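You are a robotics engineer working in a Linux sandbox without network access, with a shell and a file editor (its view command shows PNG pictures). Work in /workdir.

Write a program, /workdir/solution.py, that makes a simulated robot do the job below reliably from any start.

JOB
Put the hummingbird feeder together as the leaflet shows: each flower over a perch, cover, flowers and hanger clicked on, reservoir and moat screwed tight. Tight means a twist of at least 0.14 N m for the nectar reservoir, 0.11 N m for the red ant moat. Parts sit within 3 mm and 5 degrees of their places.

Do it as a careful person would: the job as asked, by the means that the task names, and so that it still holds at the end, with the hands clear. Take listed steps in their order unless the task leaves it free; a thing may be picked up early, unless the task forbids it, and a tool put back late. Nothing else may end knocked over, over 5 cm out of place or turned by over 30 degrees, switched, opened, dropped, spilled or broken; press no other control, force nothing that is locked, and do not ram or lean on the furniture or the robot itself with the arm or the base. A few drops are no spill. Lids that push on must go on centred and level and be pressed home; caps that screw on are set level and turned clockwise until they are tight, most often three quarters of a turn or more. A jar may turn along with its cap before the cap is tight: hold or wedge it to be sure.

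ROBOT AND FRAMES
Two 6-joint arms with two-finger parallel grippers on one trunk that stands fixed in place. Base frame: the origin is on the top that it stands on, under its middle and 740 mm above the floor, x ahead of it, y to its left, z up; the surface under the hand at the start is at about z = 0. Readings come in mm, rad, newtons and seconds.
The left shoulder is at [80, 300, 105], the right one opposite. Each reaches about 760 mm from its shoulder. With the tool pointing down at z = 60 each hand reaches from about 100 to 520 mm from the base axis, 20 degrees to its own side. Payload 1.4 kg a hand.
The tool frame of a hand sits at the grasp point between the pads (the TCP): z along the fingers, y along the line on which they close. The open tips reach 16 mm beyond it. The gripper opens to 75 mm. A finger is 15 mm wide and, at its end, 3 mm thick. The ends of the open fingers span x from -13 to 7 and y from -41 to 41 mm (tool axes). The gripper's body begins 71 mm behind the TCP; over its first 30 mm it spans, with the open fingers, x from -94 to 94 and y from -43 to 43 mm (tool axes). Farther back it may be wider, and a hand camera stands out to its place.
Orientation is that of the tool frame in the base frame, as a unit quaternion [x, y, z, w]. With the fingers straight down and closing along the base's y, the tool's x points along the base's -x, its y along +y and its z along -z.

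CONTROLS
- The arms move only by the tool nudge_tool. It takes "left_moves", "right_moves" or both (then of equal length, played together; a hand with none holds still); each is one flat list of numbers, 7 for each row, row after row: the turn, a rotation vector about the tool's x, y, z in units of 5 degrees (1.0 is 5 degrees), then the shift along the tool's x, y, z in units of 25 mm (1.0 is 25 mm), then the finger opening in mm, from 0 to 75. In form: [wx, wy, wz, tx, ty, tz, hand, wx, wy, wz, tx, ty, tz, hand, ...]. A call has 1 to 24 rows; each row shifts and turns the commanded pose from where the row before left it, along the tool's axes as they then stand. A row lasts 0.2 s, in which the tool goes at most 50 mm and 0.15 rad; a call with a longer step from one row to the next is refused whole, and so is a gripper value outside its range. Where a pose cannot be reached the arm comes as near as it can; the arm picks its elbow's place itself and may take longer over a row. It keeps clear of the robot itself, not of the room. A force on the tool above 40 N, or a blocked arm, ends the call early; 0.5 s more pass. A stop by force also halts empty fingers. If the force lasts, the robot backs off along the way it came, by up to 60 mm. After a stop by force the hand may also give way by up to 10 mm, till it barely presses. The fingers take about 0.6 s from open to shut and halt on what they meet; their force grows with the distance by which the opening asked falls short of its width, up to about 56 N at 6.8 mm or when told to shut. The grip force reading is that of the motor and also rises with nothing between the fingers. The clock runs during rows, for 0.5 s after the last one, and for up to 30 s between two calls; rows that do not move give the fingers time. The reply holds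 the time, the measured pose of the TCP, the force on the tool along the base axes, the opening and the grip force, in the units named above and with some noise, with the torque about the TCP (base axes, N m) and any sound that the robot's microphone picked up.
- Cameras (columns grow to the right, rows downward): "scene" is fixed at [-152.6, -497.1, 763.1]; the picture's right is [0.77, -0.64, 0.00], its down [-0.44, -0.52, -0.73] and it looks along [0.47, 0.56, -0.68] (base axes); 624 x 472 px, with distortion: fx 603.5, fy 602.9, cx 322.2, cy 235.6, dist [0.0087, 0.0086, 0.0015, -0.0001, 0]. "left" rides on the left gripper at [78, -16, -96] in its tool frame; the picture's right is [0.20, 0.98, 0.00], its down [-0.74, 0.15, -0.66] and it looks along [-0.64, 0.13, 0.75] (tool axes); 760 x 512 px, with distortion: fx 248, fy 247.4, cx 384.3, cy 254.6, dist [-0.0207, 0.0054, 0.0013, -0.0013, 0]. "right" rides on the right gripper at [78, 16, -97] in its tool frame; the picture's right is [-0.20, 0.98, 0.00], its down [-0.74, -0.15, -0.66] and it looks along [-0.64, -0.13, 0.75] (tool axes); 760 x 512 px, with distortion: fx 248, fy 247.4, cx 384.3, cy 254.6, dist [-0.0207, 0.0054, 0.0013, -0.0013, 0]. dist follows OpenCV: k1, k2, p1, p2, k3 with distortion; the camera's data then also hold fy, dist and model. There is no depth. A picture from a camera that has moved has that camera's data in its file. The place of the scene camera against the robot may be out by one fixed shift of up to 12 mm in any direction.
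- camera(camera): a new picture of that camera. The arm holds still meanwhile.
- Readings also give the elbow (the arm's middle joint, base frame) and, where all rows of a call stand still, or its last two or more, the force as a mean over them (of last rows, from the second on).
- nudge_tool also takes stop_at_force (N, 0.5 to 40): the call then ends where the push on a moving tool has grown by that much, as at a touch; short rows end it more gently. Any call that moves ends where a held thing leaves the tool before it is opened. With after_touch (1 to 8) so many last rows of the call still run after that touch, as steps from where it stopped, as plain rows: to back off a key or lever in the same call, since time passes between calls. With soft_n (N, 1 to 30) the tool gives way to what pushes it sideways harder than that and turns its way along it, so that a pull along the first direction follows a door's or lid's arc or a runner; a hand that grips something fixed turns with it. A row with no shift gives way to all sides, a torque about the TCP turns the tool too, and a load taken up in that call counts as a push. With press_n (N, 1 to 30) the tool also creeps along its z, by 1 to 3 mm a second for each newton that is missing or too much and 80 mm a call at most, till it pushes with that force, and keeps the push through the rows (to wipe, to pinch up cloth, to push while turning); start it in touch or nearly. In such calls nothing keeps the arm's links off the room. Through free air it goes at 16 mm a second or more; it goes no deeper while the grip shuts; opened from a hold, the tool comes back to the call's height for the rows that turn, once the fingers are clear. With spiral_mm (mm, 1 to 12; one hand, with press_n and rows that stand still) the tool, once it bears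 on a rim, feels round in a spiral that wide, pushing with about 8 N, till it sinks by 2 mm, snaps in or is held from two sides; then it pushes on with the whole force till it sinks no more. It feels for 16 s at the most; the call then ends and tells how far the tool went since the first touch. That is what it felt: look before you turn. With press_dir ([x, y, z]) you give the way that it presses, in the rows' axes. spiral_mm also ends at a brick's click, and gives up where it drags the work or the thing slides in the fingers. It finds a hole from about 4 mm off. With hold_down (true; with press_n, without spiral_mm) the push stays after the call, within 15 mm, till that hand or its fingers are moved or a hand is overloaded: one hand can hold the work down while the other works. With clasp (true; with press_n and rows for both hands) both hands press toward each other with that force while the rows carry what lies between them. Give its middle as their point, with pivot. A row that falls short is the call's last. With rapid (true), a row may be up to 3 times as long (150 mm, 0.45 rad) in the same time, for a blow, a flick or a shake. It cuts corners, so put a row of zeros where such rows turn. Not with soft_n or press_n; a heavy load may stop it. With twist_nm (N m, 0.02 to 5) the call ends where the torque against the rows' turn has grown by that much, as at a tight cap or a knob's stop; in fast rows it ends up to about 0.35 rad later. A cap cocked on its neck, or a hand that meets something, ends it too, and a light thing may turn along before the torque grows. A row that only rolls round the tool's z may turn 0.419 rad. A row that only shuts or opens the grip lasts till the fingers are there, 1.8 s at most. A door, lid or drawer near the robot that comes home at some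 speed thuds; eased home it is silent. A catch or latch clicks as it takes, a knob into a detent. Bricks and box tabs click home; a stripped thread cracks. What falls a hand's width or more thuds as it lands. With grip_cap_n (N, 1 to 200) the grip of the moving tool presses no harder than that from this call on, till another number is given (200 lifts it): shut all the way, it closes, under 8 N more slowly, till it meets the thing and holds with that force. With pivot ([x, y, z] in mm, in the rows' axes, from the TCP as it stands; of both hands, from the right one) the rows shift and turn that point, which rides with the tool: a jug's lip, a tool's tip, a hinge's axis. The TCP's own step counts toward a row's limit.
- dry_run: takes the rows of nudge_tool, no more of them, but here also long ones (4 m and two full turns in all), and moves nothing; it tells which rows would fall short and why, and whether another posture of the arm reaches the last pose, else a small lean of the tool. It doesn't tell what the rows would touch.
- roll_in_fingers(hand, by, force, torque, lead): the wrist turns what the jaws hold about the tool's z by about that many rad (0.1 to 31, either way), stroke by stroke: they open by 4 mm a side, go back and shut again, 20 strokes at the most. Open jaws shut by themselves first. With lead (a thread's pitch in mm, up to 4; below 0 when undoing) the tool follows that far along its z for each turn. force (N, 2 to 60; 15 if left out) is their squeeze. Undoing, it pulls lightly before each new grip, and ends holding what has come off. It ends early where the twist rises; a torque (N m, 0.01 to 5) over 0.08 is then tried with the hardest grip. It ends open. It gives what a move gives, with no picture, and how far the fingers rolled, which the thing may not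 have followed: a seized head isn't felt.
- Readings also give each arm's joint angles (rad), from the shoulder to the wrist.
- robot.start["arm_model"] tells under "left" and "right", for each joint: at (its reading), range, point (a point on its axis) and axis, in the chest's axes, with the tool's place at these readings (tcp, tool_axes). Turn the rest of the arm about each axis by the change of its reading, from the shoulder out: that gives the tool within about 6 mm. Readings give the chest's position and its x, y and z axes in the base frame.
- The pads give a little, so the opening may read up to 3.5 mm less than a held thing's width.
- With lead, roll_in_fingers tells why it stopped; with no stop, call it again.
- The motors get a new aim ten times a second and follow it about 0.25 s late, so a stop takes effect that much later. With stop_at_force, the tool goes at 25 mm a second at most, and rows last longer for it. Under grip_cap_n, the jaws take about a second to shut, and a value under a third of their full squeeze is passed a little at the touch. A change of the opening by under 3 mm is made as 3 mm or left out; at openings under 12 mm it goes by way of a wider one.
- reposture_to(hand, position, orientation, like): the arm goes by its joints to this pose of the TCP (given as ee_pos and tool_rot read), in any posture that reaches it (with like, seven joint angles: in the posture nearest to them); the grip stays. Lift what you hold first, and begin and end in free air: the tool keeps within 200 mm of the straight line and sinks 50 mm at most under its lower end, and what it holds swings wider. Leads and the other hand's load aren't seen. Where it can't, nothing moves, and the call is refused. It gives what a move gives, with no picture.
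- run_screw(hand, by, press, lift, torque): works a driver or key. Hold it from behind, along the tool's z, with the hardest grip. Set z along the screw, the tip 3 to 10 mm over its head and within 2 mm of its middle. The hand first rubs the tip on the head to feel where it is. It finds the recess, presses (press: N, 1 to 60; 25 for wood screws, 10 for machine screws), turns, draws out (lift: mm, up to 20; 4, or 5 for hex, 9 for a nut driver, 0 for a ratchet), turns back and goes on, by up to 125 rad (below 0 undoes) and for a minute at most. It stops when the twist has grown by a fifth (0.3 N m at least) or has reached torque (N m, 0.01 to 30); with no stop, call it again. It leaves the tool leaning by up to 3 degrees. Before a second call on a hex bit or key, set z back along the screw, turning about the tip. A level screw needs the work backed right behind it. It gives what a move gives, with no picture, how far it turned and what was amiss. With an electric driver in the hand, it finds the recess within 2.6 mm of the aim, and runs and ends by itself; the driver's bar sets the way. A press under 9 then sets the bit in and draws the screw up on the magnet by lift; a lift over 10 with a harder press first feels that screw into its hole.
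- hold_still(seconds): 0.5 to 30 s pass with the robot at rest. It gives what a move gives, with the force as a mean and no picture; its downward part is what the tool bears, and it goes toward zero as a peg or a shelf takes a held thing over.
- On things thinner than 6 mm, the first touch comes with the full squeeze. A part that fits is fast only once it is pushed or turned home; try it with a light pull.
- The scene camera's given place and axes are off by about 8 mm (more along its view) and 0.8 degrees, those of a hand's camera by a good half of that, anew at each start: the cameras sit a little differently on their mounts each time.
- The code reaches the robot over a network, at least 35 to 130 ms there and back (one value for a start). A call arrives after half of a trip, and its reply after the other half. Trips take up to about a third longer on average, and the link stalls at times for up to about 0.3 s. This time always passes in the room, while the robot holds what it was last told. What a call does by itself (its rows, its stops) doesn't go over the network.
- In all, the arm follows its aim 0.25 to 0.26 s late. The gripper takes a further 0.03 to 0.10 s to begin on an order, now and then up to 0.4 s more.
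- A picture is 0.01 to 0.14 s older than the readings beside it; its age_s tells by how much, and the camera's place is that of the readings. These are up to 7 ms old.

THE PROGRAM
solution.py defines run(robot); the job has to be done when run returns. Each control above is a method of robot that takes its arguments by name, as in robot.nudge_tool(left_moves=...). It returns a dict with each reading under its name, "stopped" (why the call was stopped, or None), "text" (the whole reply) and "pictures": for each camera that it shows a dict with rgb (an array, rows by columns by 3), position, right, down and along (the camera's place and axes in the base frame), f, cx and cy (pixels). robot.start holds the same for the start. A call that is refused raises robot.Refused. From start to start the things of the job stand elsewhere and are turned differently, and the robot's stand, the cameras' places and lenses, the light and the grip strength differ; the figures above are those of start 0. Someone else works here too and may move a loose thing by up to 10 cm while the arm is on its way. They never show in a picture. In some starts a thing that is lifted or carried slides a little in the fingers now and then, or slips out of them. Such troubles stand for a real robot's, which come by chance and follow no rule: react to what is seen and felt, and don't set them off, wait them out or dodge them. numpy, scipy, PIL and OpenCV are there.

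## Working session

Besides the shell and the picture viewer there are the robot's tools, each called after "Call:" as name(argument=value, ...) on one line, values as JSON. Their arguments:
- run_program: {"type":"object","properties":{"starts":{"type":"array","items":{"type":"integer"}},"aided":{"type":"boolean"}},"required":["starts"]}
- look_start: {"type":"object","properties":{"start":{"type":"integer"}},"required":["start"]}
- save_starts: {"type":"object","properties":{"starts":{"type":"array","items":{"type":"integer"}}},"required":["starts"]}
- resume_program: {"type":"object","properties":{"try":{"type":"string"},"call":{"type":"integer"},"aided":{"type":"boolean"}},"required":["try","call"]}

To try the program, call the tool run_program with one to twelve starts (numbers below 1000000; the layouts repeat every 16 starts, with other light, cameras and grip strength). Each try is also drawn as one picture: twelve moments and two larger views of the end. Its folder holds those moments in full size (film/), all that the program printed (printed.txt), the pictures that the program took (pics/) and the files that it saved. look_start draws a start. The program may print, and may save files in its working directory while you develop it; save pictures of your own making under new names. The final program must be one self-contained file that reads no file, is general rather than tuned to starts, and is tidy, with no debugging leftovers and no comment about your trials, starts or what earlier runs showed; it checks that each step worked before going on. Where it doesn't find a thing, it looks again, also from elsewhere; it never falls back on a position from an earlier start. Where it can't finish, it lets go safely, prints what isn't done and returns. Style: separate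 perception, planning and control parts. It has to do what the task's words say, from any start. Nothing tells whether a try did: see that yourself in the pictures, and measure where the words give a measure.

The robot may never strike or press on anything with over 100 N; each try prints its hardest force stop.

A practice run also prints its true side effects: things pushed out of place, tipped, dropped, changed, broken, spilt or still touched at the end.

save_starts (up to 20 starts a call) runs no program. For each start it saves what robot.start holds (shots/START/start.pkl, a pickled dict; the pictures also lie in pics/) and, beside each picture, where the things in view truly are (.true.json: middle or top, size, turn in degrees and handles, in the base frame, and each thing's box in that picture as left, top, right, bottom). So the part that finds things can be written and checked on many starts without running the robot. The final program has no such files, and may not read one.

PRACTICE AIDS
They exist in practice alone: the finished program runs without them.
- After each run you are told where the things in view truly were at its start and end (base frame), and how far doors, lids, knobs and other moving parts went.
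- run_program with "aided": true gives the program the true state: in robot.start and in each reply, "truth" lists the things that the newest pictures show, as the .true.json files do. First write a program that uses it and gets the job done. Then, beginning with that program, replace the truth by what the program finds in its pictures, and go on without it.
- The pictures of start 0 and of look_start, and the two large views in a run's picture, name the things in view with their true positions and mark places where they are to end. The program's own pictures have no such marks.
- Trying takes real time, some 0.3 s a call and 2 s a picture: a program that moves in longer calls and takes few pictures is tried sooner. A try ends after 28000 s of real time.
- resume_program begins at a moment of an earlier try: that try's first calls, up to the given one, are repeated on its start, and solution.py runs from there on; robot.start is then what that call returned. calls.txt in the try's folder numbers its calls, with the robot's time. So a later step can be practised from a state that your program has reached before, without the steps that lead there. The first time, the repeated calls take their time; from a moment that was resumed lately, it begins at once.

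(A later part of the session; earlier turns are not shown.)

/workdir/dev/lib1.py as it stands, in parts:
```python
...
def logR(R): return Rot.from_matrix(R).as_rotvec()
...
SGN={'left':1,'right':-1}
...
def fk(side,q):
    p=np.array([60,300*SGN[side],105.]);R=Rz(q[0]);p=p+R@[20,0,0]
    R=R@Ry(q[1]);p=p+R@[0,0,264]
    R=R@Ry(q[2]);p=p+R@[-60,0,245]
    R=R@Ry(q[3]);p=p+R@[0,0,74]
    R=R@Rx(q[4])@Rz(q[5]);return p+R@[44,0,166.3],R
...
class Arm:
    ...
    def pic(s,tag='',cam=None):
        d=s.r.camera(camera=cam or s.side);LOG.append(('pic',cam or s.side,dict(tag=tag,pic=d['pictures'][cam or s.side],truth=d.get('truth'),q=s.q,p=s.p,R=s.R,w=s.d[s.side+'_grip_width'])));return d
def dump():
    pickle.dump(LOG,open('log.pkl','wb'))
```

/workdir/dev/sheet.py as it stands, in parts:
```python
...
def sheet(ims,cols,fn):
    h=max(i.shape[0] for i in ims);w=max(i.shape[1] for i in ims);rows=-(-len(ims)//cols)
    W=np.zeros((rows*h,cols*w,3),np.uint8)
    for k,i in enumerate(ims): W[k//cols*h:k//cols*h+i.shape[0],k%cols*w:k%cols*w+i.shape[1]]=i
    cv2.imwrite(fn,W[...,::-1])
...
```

View /tmp/a.png

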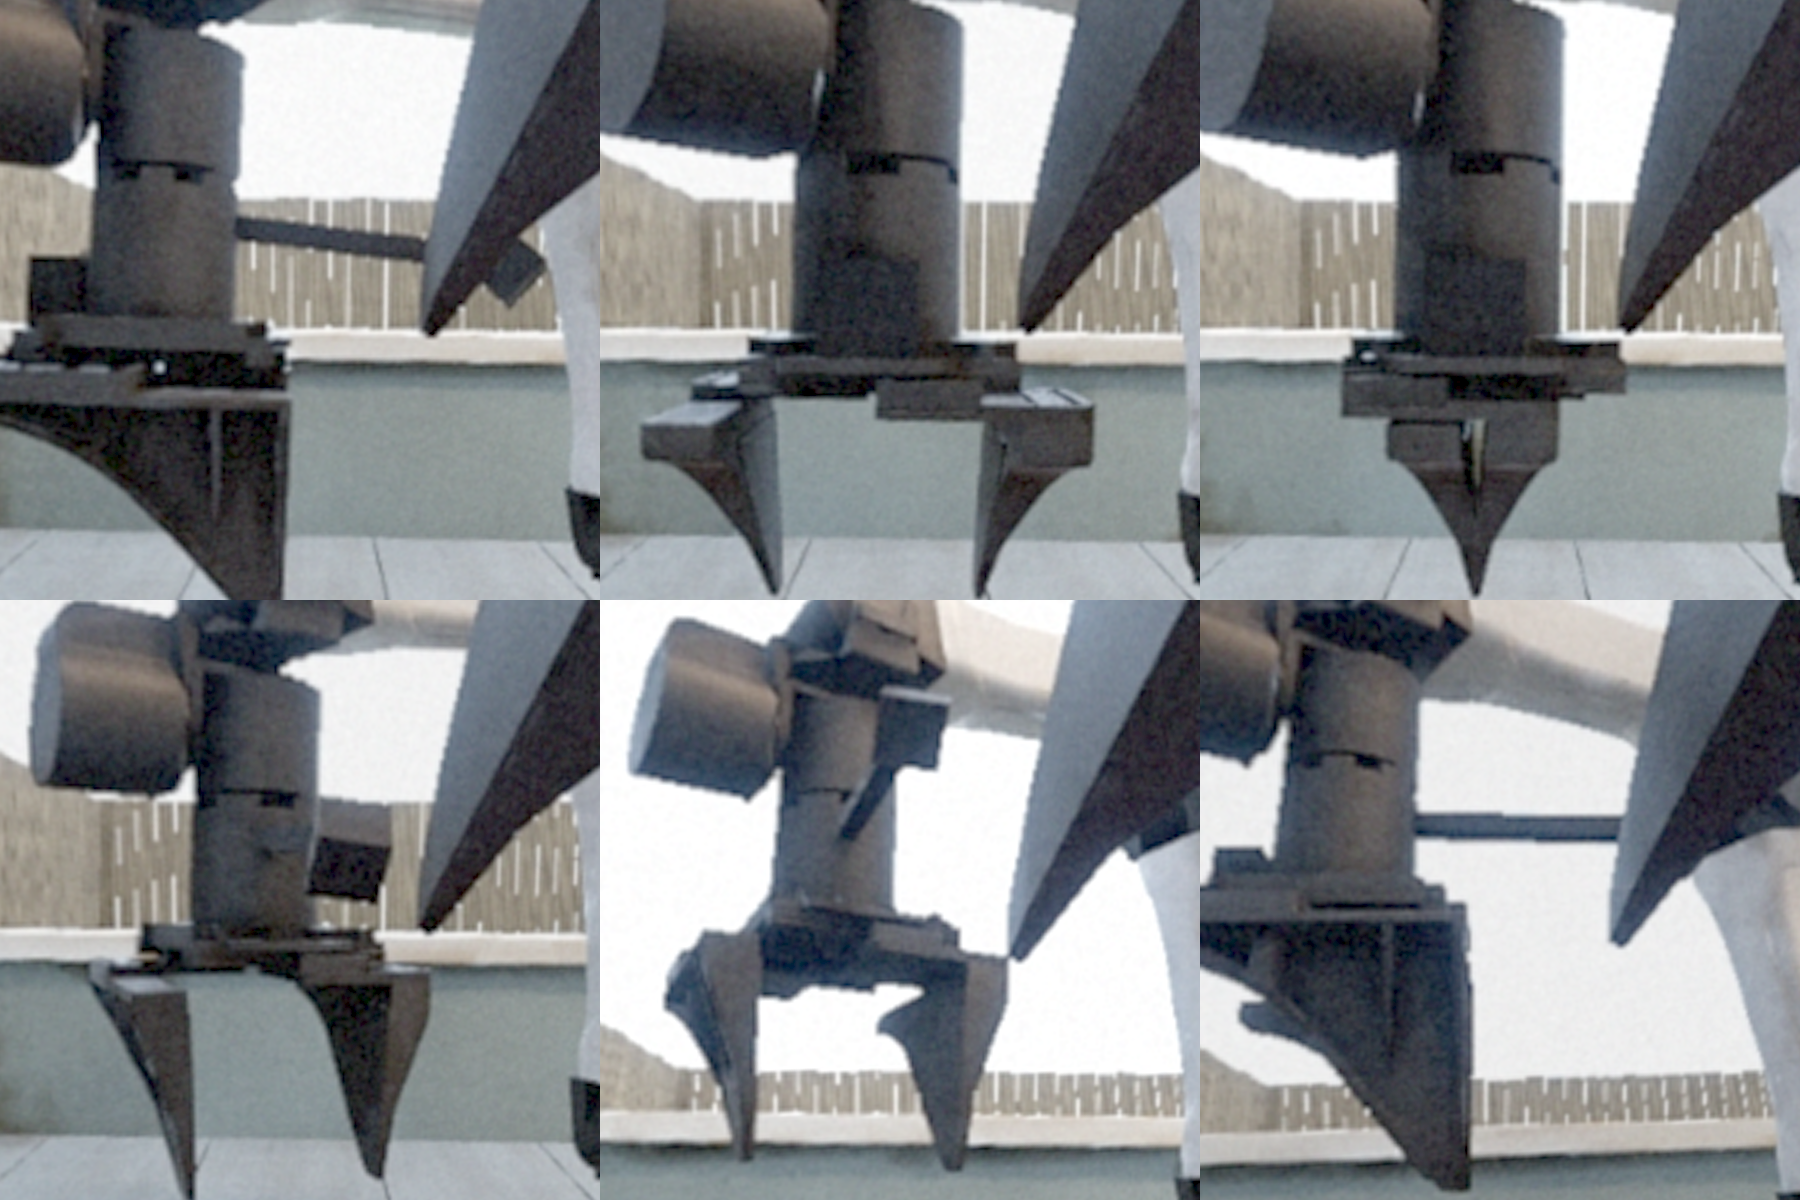

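View /tmp/b.png

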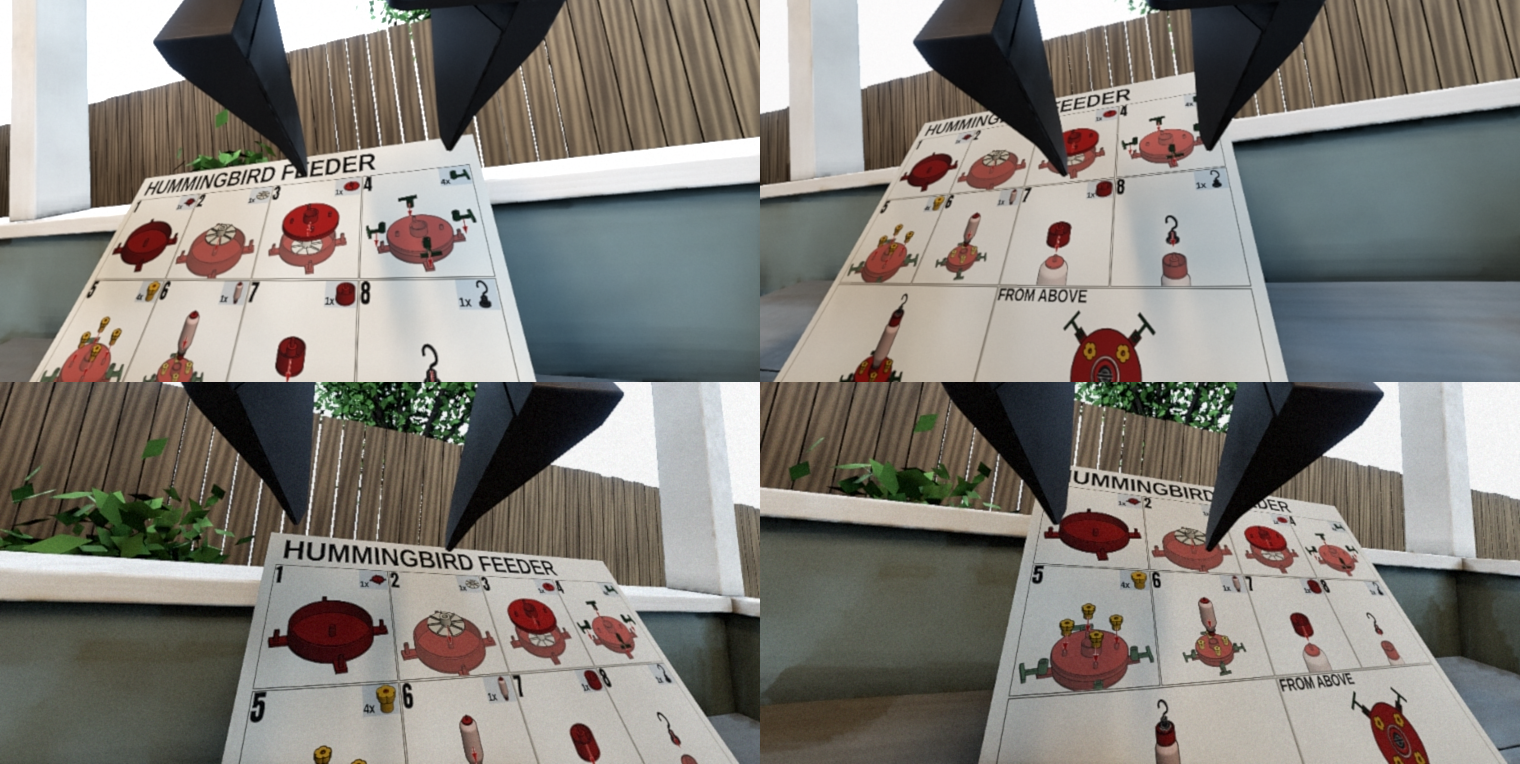

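View /tmp/c.png

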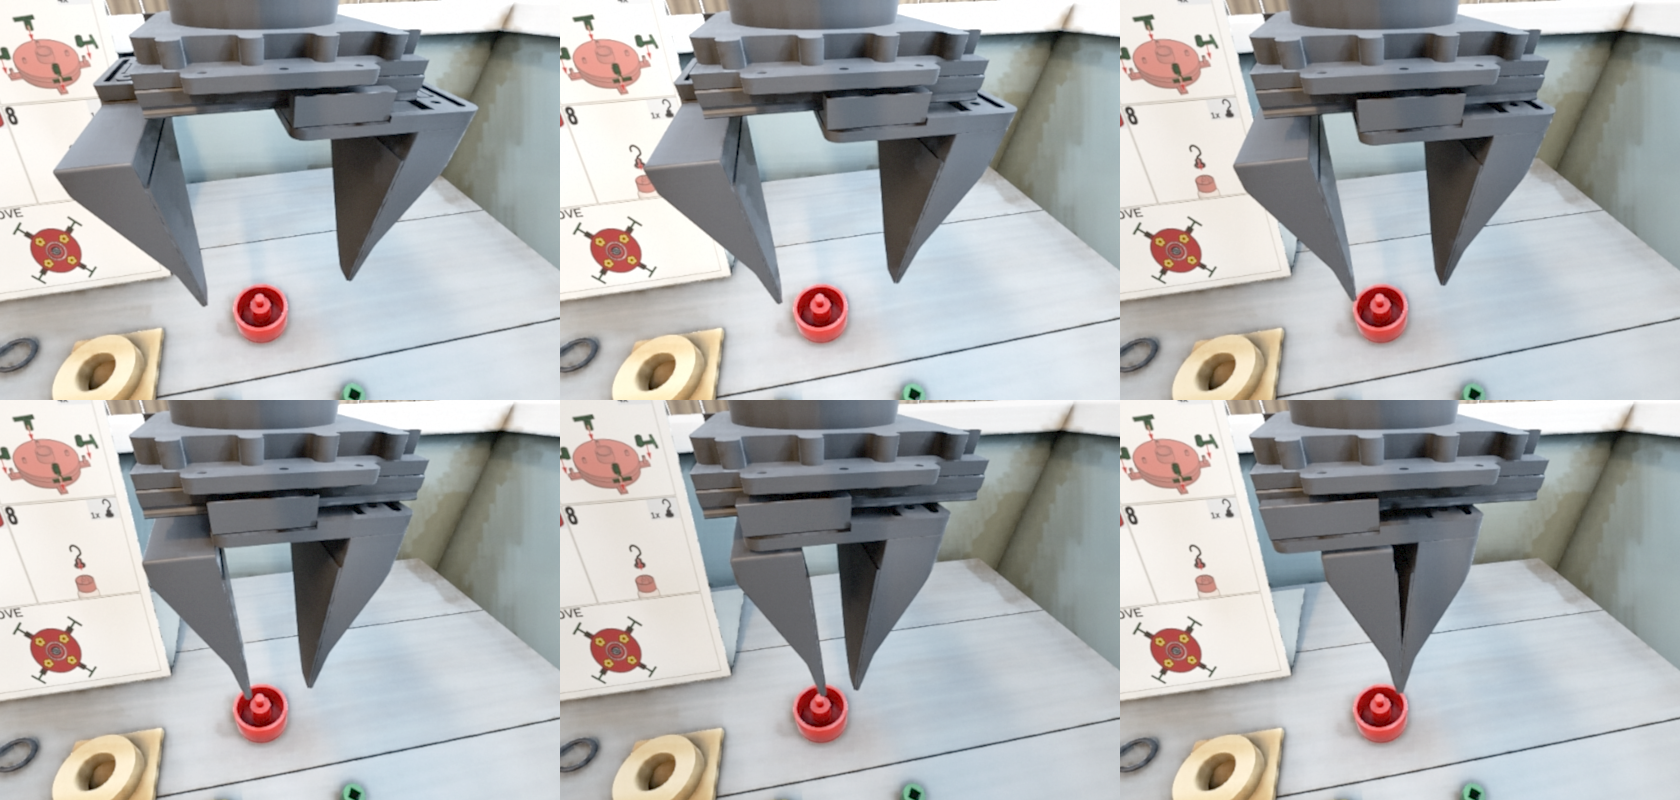

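```bash
cd /workdir; cat > dev/eng.py <<'E'
import numpy as np, cv2
from scipy.spatial.transform import Rotation as Rot
def T(R=None,p=(0,0,0)):
    M=np.eye(4);M[:3,3]=p
    if R is not None: M[:3,:3]=R
    return M
def inv(M): return T(M[:3,:3].T,-M[:3,:3].T@M[:3,3])
def app(M,P): return np.asarray(P,float)@M[:3,:3].T+M[:3,3]
def rv(v): return cv2.Rodrigues(np.asarray(v,float))[0]
def Rz(a): c,s=np.cos(a),np.sin(a); return np.array([[c,-s,0],[s,c,0],[0,0,1]])
def skin(rings):
    rings=np.asarray(rings,float);m,n,_=rings.shape
    V=np.vstack([rings.reshape(-1,3),rings[0].mean(0),rings[-1].mean(0)])
    i=np.arange(n);j=(i+1)%n;F=[np.c_[np.full(n,m*n),j,i],np.c_[np.full(n,m*n+1),(m-1)*n+i,(m-1)*n+j]]
    for k in range(m-1):
        a,b=k*n,(k+1)*n;F+=[np.c_[a+i,a+j,b+j],np.c_[a+i,b+j,b+i]]
    return V,np.vstack(F)
def lathe(prof,n=32,at=(0,0)):
    a=np.arange(n)*2*np.pi/n;k=1+(np.pi/n)**2/3
    return skin([np.c_[at[0]+k*r*np.cos(a),at[1]+k*r*np.sin(a),np.full(n,z)] for r,z in prof])
def prism(poly,z0,z1): return skin([np.c_[poly,np.full(len(poly),z)] for z in(z0,z1)])
def rect(x0,x1,y0,y1): return np.array([[x0,y0],[x1,y0],[x1,y1],[x0,y1]],float)
def tube(path,r,n=12):
    path=np.asarray(path,float);t=np.gradient(path,axis=0);t/=np.linalg.norm(t,axis=1)[:,None]
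    a=np.arange(n)*2*np.pi/n;y=np.array([0,1.,0]);u=np.cross(y,t)
    return skin([p+r*(np.outer(np.cos(a),x)+np.outer(np.sin(a),y)) for p,x in zip(path,u)])
def moved(piece,M): return app(M,piece[0]),piece[1]
class Mesh:
    def __init__(s,pieces):
        off=np.cumsum([0]+[len(v) for v,f in pieces])
        s.V=np.vstack([v for v,f in pieces]);s.F=np.vstack([f+o for (v,f),o in zip(pieces,off)])
        a,b,c=s.V[s.F].transpose(1,0,2);n=np.cross(b-a,c-a);s.N=n/(np.linalg.norm(n,axis=1)[:,None]+1e-12);s.D=(s.N*a).sum(1)
        e=np.vstack([s.F[:,[0,1]],s.F[:,[1,2]],s.F[:,[2,0]]]);f=np.tile(np.arange(len(s.F)),3)
        o=np.lexsort((e[:,0]>e[:,1],e.max(1),e.min(1)));E=e[o][::2];EF=f[o].reshape(-1,2)
        d=(s.N[EF[:,0]]*s.N[EF[:,1]]).sum(1);k=d<0.99999
        s.E=E[k];s.EF=EF[k];s.crease=d[k]<0.72
        s.mid=(s.V.min(0)+s.V.max(0))/2;s.rad=np.linalg.norm(s.V-s.mid,axis=1).max()
class Cam:
    def __init__(s,pic):
        s.rgb=pic['rgb'];s.f=np.array([pic['f'],pic['fy']]);s.c=np.array([pic['cx'],pic['cy']]);s.k=np.array(pic['dist'],float)
        U,_,Vt=np.linalg.svd(np.array([pic['right'],pic['down'],pic['along']]).T);s.T=T(U@Vt,pic['position']);s.T0=s.T.copy()
        s._lab=None
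    @property
    def lab(s):
        if s._lab is None: s._lab=cv2.cvtColor(s.rgb.astype(np.float32)/255,cv2.COLOR_RGB2Lab)
        return s._lab
    def pix(s,c):
        x,y=c[...,0]/c[...,2],c[...,1]/c[...,2];k1,k2,p1,p2,k3=s.k;r2=x*x+y*y;k=1+r2*(k1+r2*(k2+r2*k3))
        return np.stack([x*k+2*p1*x*y+p2*(r2+2*x*x),y*k+p1*(r2+2*y*y)+2*p2*x*y],-1)*s.f+s.c
    def proj(s,P): return s.pix(app(inv(s.T),P))
    def rays(s,u):
        K=np.array([[s.f[0],0,s.c[0]],[0,s.f[1],s.c[1]],[0,0,1]]);x=cv2.undistortPoints(np.asarray(u,float).reshape(-1,1,2),K,s.k)[:,0]
        return np.c_[x,np.ones(len(x))]@s.T[:3,:3].T
    def onplane(s,u,z):
        d=s.rays(u);return s.T[:3,3]+d*((z-s.T[2,3])/d[:,2])[:,None]
def cast(xy,bodies):
    """bodies: (mesh, pose in camera). returns depth, index of the nearest body"""
    depth=np.full(len(xy),1e6);who=np.full(len(xy),-1)
    if not len(xy): return depth,who
    lo,hi=xy.min(0),xy.max(0);x32=xy.astype(np.float32)
    for b,(m,M) in enumerate(bodies):
        V=app(M,m.V);eye=-M[:3,:3].T@M[:3,3]
        F=m.F[m.N@eye>m.D];F=F[(V[F,2]>5).all(1)];z=V[F,2];t=V[F,:2]/z[...,None]
        a,c=t.min(1),t.max(1);k=((a<=hi)&(c>=lo)).all(1)
        if not k.any(): continue
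        t,z,a,c=t[k],z[k],a[k].astype(np.float32),c[k].astype(np.float32)
        i,j=np.nonzero((x32[:,None,0]>=a[:,0])&(x32[:,None,0]<=c[:,0])&(x32[:,None,1]>=a[:,1])&(x32[:,None,1]<=c[:,1]))
        d=t[j]-xy[i,None];e=d[:,[1,2,0]];g=d[:,[2,0,1]];w=e[...,0]*g[...,1]-e[...,1]*g[...,0]
        S=w.sum(1);w=w/np.where(abs(S)<1e-14,1e-14,S)[:,None];k=(w>=-1e-9).all(1)&(abs(S)>1e-14)
        zz=np.full(len(xy),1e6);np.minimum.at(zz,i[k],1/(w[k]/z[j[k]]).sum(1))
        near=zz<depth;depth[near]=zz[near];who[near]=b
    return depth,who
def outline(cam,bodies,b,spacing=3.):
    m,M=bodies[b];eye=-M[:3,:3].T@M[:3,3];front=(m.N@eye>m.D)[m.EF]
    rim=front[:,0]!=front[:,1];sel=rim|(front.all(1)&m.crease)
    E=np.where(front[:,:1],m.E,m.E[:,::-1])[sel];rim=rim[sel];V=app(M,m.V)
    k=(V[E,2]>20).all(1)&(abs(V[E,:2]/V[E,2:]).max((1,2))<2);E,rim=E[k],rim[k]
    if not len(E): return None
    u=cam.pix(V[E]);d=u[:,1]-u[:,0];l=np.linalg.norm(d,axis=1)+1e-9;cum=np.cumsum(l)
    s=np.arange(spacing/2,cum[-1],spacing);i=np.searchsorted(cum,s);t=1-(cum[i]-s)/l[i]
    C=V[E[i,0]]*(1-t[:,None])+V[E[i,1]]*t[:,None];n=np.c_[-d[i,1],d[i,0]]/l[i,None];u=cam.pix(C);h,w=cam.rgb.shape[:2]
    k=(u>5).all(1)&(u[:,0]<w-6)&(u[:,1]<h-6);i,t,C,n,u=i[k],t[k],C[k],n[k],u[k]
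    xy=C[:,:2]/C[:,2:];o=n/cam.f
    depth,who=cast(np.vstack([xy+0.05*o,xy-0.05*o,xy+2*o,xy-2*o]),bodies);depth=depth.reshape(4,-1);who=who.reshape(4,-1)
    k=(np.maximum(depth[0],depth[1])>C[:,2]-0.6)&(who[3]==b)&((who[2]==b)|(depth[2]>C[:,2]-1))
    return dict(E=E[i[k]],t=t[k],u=u[k],n=n[k],rim=rim[i[k]],behind=who[2][k],C=C[k])
def profiles(img,u,n,R,step=0.5):
    s=np.arange(-R-1.5,R+1.51,step);tg=np.c_[n[:,1],-n[:,0]]
    P=(u[:,None,None]+s[None,:,None,None]*n[:,None,None]+np.array([-1.,0,1])[None,None,:,None]*tg[:,None,None]).astype(np.float32)
    v=cv2.remap(img,P.reshape(len(u),-1,2),None,cv2.INTER_LINEAR,borderMode=cv2.BORDER_REPLICATE).reshape(len(u),len(s),3,-1).mean(2)
    return s[2:-2],(v[:,4:]-v[:,:-4]+v[:,3:-1]-v[:,1:-3])/3
def measure(cam,o,R,hue=None,plain=None,wl=0.6):
    s,g=profiles(cam.lab,o['u'],o['n'],R)
    e=np.linalg.norm(g*[wl,1,1],axis=2)
    if hue is not None:
        drop=-(g@np.array(hue,float));e=np.where(plain[:,None],np.sqrt(np.maximum(drop,0)*e),e)
    pk=(e[:,1:-1]>=e[:,:-2])&(e[:,1:-1]>e[:,2:]);sc=pk*e[:,1:-1]*np.exp(-0.5*(s[1:-1]/R)**2)
    j=sc.argmax(1)+1;r=np.arange(len(j));a,b,c=e[r,j-1],e[r,j],e[r,j+1]
    off=s[j]+0.25*(a-c)/np.minimum(a-2*b+c,-1e-6)
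    ok=sc.max(1)>0
    return np.where(ok,off,0),np.where(ok,b,0)
E
cat > dev/shapes.py <<'E'
from eng import *
P0=dict(
 basin=dict(R=72,Ri=68,H=26,Rb=71,zf=4,Rf=67,rp=4.5,hp=20,lw=9,lr=98,lh=4,pr=88,pw=3.5,ph=20,pt=23),
 cover=dict(R=70.5,h=3.5,hd=6,Rc=19,Ri=15,H=29,sr=48,rs=3.7,sh=16,sb=5),
 baffle=dict(R=35,h=2.5,Rh=9.5,Ri=4.8,H=18),
 perch=dict(R=7.7,H=19,hw=3.8,aw=3,ah=5,bx=32,br=3,bl=22,bz=3),
 flower=dict(pc=7.2,pr=7,H=22,h=13,rs=8.5,ro=3.8),
 moat=dict(R=24,Ri=21,H=30,zf=10,rp=8.7,hp=30,rq=3.7,hq=39,Rb=23,hb=3),
 hanger=dict(R=14,h=3,rb=9,hb=18,rc=6.5,hc=21,w=2.4,zc=46.5,rr=14,z0=27,xc=0,a0=-2.1,a1=3.7),
 block=dict(w=40,h=6,R=32,Ri=15,H=26),
 bottle=dict(rn=14,z1=18,rf=18,z2=22,r2=15,z3=28,R=29,z4=60,z5=122,r6=26,z6=130,r7=20,z7=135,z8=138,rs=4,H=149,R5=29))
class D:
    def __init__(s,d): s.__dict__.update(d)
def pieces(kind,d):
    p=D(d)
    if kind=='basin':
        out=[lathe([(p.Rb,0),(p.R,p.H),(p.Ri,p.H),(p.Rf,p.zf)],72),lathe([(p.rp,p.zf),(p.rp,p.hp)],16)]
        for k in range(4):
            M=T(Rz(k*np.pi/2));sq=lambda w,z:np.c_[rect(p.pr-w,p.pr+w,-w,w),[z]*4]
            out+=[moved(prism(rect(69,p.lr,-p.lw,p.lw),0,p.lh),M),moved(skin([sq(p.pw,p.lh),sq(p.pw,p.ph)]),M)]
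        return out
    if kind=='cover':
        return [lathe([(p.R,0),(p.R,p.h),(p.Rc,p.hd),(p.Rc,p.H),(p.Ri,p.H),(p.Ri,1)],72)]+[lathe([(p.rs,p.sb),(p.rs,p.sh)],16,(p.sr*np.cos(a),p.sr*np.sin(a))) for a in np.arange(4)*np.pi/2]
    if kind=='baffle': return [lathe([(p.R,0),(p.R,p.h),(p.Rh,p.h),(p.Rh,p.H),(p.Ri,p.H),(p.Ri,1)],40)]
    if kind=='perch':
        a=np.arange(24)*np.pi/12;c=np.c_[np.cos(a),np.sin(a)];sq=c/abs(c).max(1)[:,None]*p.hw;ring=lambda xy,z:np.c_[xy,np.full(24,z)]
        bar=lathe([(p.br*.5,-p.bl+.4),(p.br*.87,-p.bl+1.5),(p.br,-p.bl+3),(p.br,p.bl-3),(p.br*.87,p.bl-1.5),(p.br*.5,p.bl-.4)],12)
        return [skin([ring(c*p.R,0),ring(c*p.R,p.H),ring(sq,p.H),ring(sq,1)]),prism(rect(6,p.bx,-p.aw,p.aw),0,p.ah),moved(bar,T(rv([np.pi/2,0,0]),(p.bx,0,p.bz)))]
    if kind=='flower':
        a=np.arange(48)*np.pi/24;b=(a+np.pi/6)%(np.pi/3)-np.pi/6;r=p.pc*np.cos(b)+np.sqrt(p.pr**2-(p.pc*np.sin(b))**2)
        return [prism(np.c_[r*np.cos(a),r*np.sin(a)],p.h,p.H),lathe([(p.rs,0),(p.rs,p.h)],24),lathe([(p.ro,p.H),(p.ro,p.H+.1)],16)]
    if kind=='moat': return [lathe([(p.Rb,0),(p.R,p.hb),(p.R,p.H),(p.Ri,p.H),(p.Ri,p.zf),(p.rp,p.zf),(p.rp,p.hp),(p.rq,p.hp),(p.rq,p.hq)],40)]
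    if kind=='hanger':
        a=np.linspace(p.a0,p.a1,20);path=np.vstack([[0,0,p.hc],[0,0,p.z0],np.c_[p.xc-p.rr*np.cos(a+0),0*a,p.zc+p.rr*np.sin(a)][2:]])
        return [lathe([(p.R,0),(p.R,p.h),(p.rb,p.h),(p.rb,p.hb),(p.rc,p.hc)],24),tube(path,p.w)]
    if kind=='block': return [prism(rect(-p.w,p.w,-p.w,p.w),0,p.h),lathe([(p.R,p.h),(p.R,p.H),(p.Ri,p.H),(p.Ri,p.h)],40)]
    if kind=='bottle': return [lathe([(p.rn,0),(p.rn,p.z1),(p.rf,p.z1),(p.rf,p.z2),(p.r2,p.z2),(p.r2,p.z3),(p.R,p.z4),(p.R5,p.z5),(p.r6,p.z6),(p.r7,p.z7),(p.r7,p.z8),(p.rs,p.z8),(p.rs,p.H)],32)]
def fingers(w):
    out=[]
    for sg in(1,-1):
        rings=[np.c_[rect(x0,x1,w/2,w/2+t),[z]*4] for z,x0,x1,t in((-72,-94,9,30),(-56,-94,9,28),(-42,-62,9,20),(-10,-26,9,9),(16.5,-6,8,3.5))]
        if sg<0: rings=[(r*[1,-1,1])[::-1] for r in rings]
        out.append(skin(rings))
    return Mesh(out+[prism(rect(-94,9,-55,55),-95,-65)])
KIND={'feeder basin':'basin','white baffle ring':'baffle','green perch':'perch','feeder cover':'cover','yellow flower port':'flower','nectar reservoir':'bottle','red ant moat':'moat','hanger':'hanger','drying block':'block'}
HUE=dict(basin=(0,.85,.5),cover=(0,.85,.5),moat=(0,.85,.5),perch=(0,-.85,.5),flower=(0,0,1),block=(0,.1,1),bottle=(0.,1,0),baffle=(1,0,0),hanger=(-1,0,0))
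E
cat > /tmp/t.py <<'E'
import sys;sys.path.insert(0,'/workdir/dev')
from lib1 import *
from shapes import *
from sheet import sheet
from scipy.optimize import least_squares
L=[(side,e) for k,side,e in pickle.load(open('runs/004_start0/log.pkl','rb')) if k=='pic']
TR=pickle.load(open('runs/004_start0/log.pkl','rb'))
import json
things=json.load(open('shots/0/pics/000_scene.true.json'))['things']
# blob features: flowers, moat, perch, cover
obs=[]
for side,e in L:
    c=Cam(e['pic']);lab=c.lab
    M=inv(T(*fk(side,e['q'])[::-1]))@c.T
    for names,mask in((('yellow flower port',),(lab[...,2]>45)&(lab[...,1]<8)),(('green perch',),lab[...,1]<-14),(('red ant moat',),lab[...,1]>25)):
        n,_,st,ce=cv2.connectedComponentsWithStats(mask.astype(np.uint8))
        for t in things:
            if t['name'] not in names: continue
            P=np.array(t['centre'],float);P[2]={'y':15,'g':7,'r':17}[t['name'][0]];C=app(inv(c.T),P)
            if C[2]<30 or abs(C[:2]/C[2]).max()>1.4 or C[2]>400: continue
            u=c.pix(C);A=(28*248/C[2])**2*(2 if t['name'][0]=='r' else 1)
            cand=[i for i in range(1,n) if 0.4*A<st[i,4]<3*A and np.linalg.norm(ce[i]-u)<50 and st[i,0]>0 and st[i,1]>0 and st[i,0]+st[i,2]<760]
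            if cand:
                i=min(cand,key=lambda i:np.linalg.norm(ce[i]-u));obs.append((side,e['q'],M,c,P,ce[i]))
    if e is L[0][1] or e is L[-1][1]: print(M.round(3))
res={}
for side in SGN:
    O=[o for o in obs if o[0]==side]
    def f(x):
        r=[]
        for _,q,M,c,P,u in O:
            Tc=T(*fk(side,q+x[:6])[::-1])@M@T(rv(x[6:9]),x[9:12]);r+=list(c.pix(app(inv(Tc),P))-u)
        return np.r_[r,x[:6]/0.05,x[6:9]/0.005,x[9:12]/3]
    s=least_squares(f,np.zeros(12),loss='soft_l1',f_scale=2);res[side]=s.x
    print(side,len(O),np.median(abs(f(np.zeros(12)))),np.median(abs(s.fun)),np.degrees(s.x[:9]).round(2),s.x[9:].round(1))
pickle.dump(res,open('/tmp/init.pkl','wb'))
E
python3 /tmp/t.py
```

```text
[[ -0.203  -0.74   -0.641  78.578]
 [  0.979  -0.152  -0.134  17.284]
 [  0.002  -0.655   0.756 -97.393]
 [  0.      0.      0.      1.   ]]
[[  0.204  -0.739  -0.642  77.38 ]
 [  0.979   0.154   0.133 -16.668]
 [ -0.     -0.655   0.755 -95.754]
 [  0.      0.      0.      1.   ]]
left 16 11.950755201142073 1.1757191221709624 [-1.26 -2.5   3.44 -4.75 -0.45  4.57  0.13 -0.19  0.01] [-5.  -2.2  6.1]
right 92 6.884575088324027 2.379114166828458 [ 0.17 -0.42  0.47 -0.5  -0.15 -2.36 -0.12  0.19  0.02] [0.9 2.9 3.8]
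```

```bash
cd /workdir; cat > dev/ba.py <<'E'
import sys;sys.path.insert(0,'/workdir/dev')
from lib1 import *
from shapes import *
from sheet import sheet
import json,copy
things=json.load(open('shots/0/pics/000_scene.true.json'))['things']
def true_pose(t):
    k=KIND[t['name']];c=np.array(t['centre'],float);a=np.radians(t['yaw'])
    if k=='perch': R=Rz(a);return T(R,np.r_[c[:2],0]-R@[13.7,0,0])
    if k=='bottle':
        u=Rz(np.radians(32))@[1,0,0];R=np.array([np.cross([0,0,1],u),[0,0,1],u]).T;return T(R,c-u*74.5)
    if k=='hanger':
        u=Rz(np.radians(-88))@[np.cos(.19),0,-np.sin(.19)];x=Rz(a)@[1,0,0];R=np.array([x,np.cross(u,x),u]).T;return T(R,c-u*31.5)
    return T(Rz(a),np.r_[c[:2],0])
def load(run='004'):
    init=pickle.load(open('/tmp/init.pkl','rb'));cams=[]
    for k,side,e in pickle.load(open(f'runs/{run}_start0/log.pkl','rb')):
        if k!='pic':continue
        c=Cam(e['pic']);c.side=side;c.q=e['q'];c.tag=e['tag'];c.w=e['w'];c.p=e['p'];c.R=e['R'];x=init[side]
        c.M=inv(T(*fk(side,c.q)[::-1]))@c.T;c.T=T(*fk(side,c.q+x[:6])[::-1])@c.M@T(rv(x[6:9]),x[9:12]);c.Ti=c.T.copy();cams.append(c)
    objs=[dict(kind=KIND[t['name']],T=true_pose(t),T0=true_pose(t)) for t in things if t['name'] in KIND]
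    return cams,objs
def collect(c,objs,meshes,R,maxd=330,sp=3):
    Ci=inv(c.T);bodies=[(fingers(c.w+3),inv(c.M))];idx=[]
    for j,o in enumerate(objs):
        m=meshes[o['kind']];M=Ci@o['T'];C=app(M,m.mid)
        if C[2]+m.rad>40 and np.linalg.norm(C)<maxd+150 and abs(C[0])<1.6*C[2]+2*m.rad and abs(C[1])<1.1*C[2]+2*m.rad: bodies.append((m,M));idx.append(j)
    out=[]
    for b,j in enumerate(idx,1):
        if np.linalg.norm(app(bodies[b][1],bodies[b][0].mid))>maxd: continue
        o=outline(c,bodies,b,sp)
        if o is None or len(o['u'])<8: continue
        kind=objs[j]['kind'];o['plain']=o['behind']<0
        o['off'],o['e']=measure(c,o,R,HUE[kind],o['plain']&(kind!='bottle'));o['j']=j;out.append(o)
    return out
def overlay(c,O,centre,half,size=500):
    s=size/(2*half);M=np.array([[-s,0,size/2+s*centre[0]],[0,-s,size/2+s*centre[1]]],float)
    im=cv2.warpAffine(c.rgb,M,(size,size),flags=cv2.INTER_CUBIC);im=(255*(im/255.)**0.7).astype(np.uint8)
    for o in O:
        for u,n,f,e in zip(o['u'],o['n'],o['off'],o['e']):
            a=(M@np.r_[u,1]*16).astype(int);b=(M@np.r_[u+n*f,1]*16).astype(int)
            if e>2: cv2.line(im,tuple(a),tuple(b),(0,255,255),1,cv2.LINE_AA,4)
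            cv2.circle(im,tuple(a),20,(0,0,255),-1,cv2.LINE_AA,4)
    return im
def step(cams,objs,P,R,free_shape=(),free_obj=True,kinds=None,sig=0.5,fixed=()):
    meshes={k:Mesh(pieces(k,P[k])) for k in P}
    sp=[(k,n) for k in free_shape for n in P[k] if (k,n) not in fixed];dV={}
    for k,n in sp:
        d=dict(P[k]);d[n]+=0.01;dV[k,n]=(np.vstack([v for v,f in pieces(k,d)])-meshes[k].V)/0.01
    nc,no=len(cams),len(objs);N=6*(nc+no)+len(sp);H=np.zeros((N,N));g=np.zeros(N);allr=[]
    for i,c in enumerate(cams):
        c.O=collect(c,objs,meshes,R)
        for o in c.O:
            ob=objs[o['j']];k=ob['kind']
            if kinds and k not in kinds: continue
            C=o['C'];n=o['n']*c.f;G=np.c_[n,-(n*C[:,:2]).sum(1)/C[:,2]]/C[:,2:]
            M=inv(c.T)@ob['T'];Go=G@M[:3,:3];X=app(inv(M),C)
            cols=list(range(6*i,6*i+6))+list(range(6*(nc+o['j']),6*(nc+o['j'])+6));J=[-np.cross(C,G),-G,np.cross(X,Go),Go]
            for z,(kk,nn) in enumerate(sp):
                if kk==k:
                    d=dV[k,nn];d=d[o['E'][:,0]]*(1-o['t'][:,None])+d[o['E'][:,1]]*o['t'][:,None];J.append((d*Go).sum(1)[:,None]);cols.append(6*(nc+no)+z)
            J=np.hstack(J);r=o['off'];w=np.clip(o['e']/8,0,1)**2/(1+(r/(R/3))**2)*np.where(o['plain'],1,0.5)/sig**2/4
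            H[np.ix_(cols,cols)]+=J.T@(J*w[:,None]);g[cols]+=J.T@(w*r);allr+=list(r[o['e']>5])
        D_=inv(c.T)@c.Ti;W=np.r_[[1/0.03**2]*3,[1/6**2]*3];H[range(6*i,6*i+6),range(6*i,6*i+6)]+=W;g[6*i:6*i+6]+=W*np.r_[logR(D_[:3,:3]),D_[:3,3]]
    for j,ob in enumerate(objs):
        a=6*(nc+j);D_=inv(ob['T'])@ob['T0'];lying=ob['kind'] in('bottle','hanger')
        s=np.array([.1,.1,.1,3,3,3] if lying else [1e-4,1e-4,.01,.3 if ob['kind']!='perch' else .5,.3,0.01])
        if not free_obj: s=s*1e-3
        H[range(a,a+6),range(a,a+6)]+=1/s**2;g[a:a+6]+=np.r_[logR(D_[:3,:3]),D_[:3,3]]/s**2
    for z in range(len(sp)): H[6*(nc+no)+z,6*(nc+no)+z]+=1/(1. if sp[z][1] not in('a0','a1') else .03)**2
    x=np.linalg.solve(H,g)
    for i,c in enumerate(cams): c.T=c.T@T(rv(x[6*i:6*i+3]),x[6*i+3:6*i+6]);c.H=H[6*i:6*i+6,6*i:6*i+6]
    for j,ob in enumerate(objs): a=6*(nc+j);ob['T']=ob['T']@T(rv(x[a:a+3]),x[a+3:a+6])
    for z,(k,n) in enumerate(sp): P[k][n]+=x[6*(nc+no)+z]
    print('R',R,'med',np.median(np.abs(allr)).round(3),len(allr),flush=True)
def show(cams,objs,P,kinds,fn,per=4,size=500,which=None):
    ims=[]
    for k in kinds:
        m=Mesh(pieces(k,P[k]));cs=[c for c in cams if KIND.get(c.tag)==k]
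        cs=[cs[i] for i in which] if which else cs[::max(1,len(cs)//per)][:per] if len(cs)!=6 else [cs[i] for i in(0,2,3,4)][:per]
        for c in cs:
            ob=min((o for o in objs if o['kind']==k),key=lambda o:np.linalg.norm(o['T'][:3,3]-c.p));X=app(ob['T'],m.V);u=c.proj(X);u=np.clip(u,0,[760,512])
            ims.append(overlay(c,c.O,(u.min(0)+u.max(0))/2,np.ptp(u,axis=0).max()*0.58,size))
    sheet(ims,per,fn)
E
cat > /tmp/t.py <<'E'
import sys;sys.path.insert(0,'/workdir/dev')
from ba import *
cams,objs=load();P=copy.deepcopy(P0)
t0=time.time()
for R in(10,8,6,4,3): step(cams,objs,P,R,free_obj=R<7)
print(time.time()-t0)
pickle.dump(([c.T for c in cams],objs,P),open('/tmp/ba.pkl','wb'))
show(cams,objs,P,['moat','perch','hanger','bottle'],'/tmp/a.png',3,450)
show(cams,objs,P,['basin','cover'],'/tmp/b.png',3,600)
E
export OMP_NUM_THREADS=1; python3 /tmp/t.py
```

```text
R 10 med 3.454 36362
R 8 med 2.197 36232
R 6 med 1.554 34990
R 4 med 1.096 32262
R 3 med 0.896 29872
6.561037540435791
```

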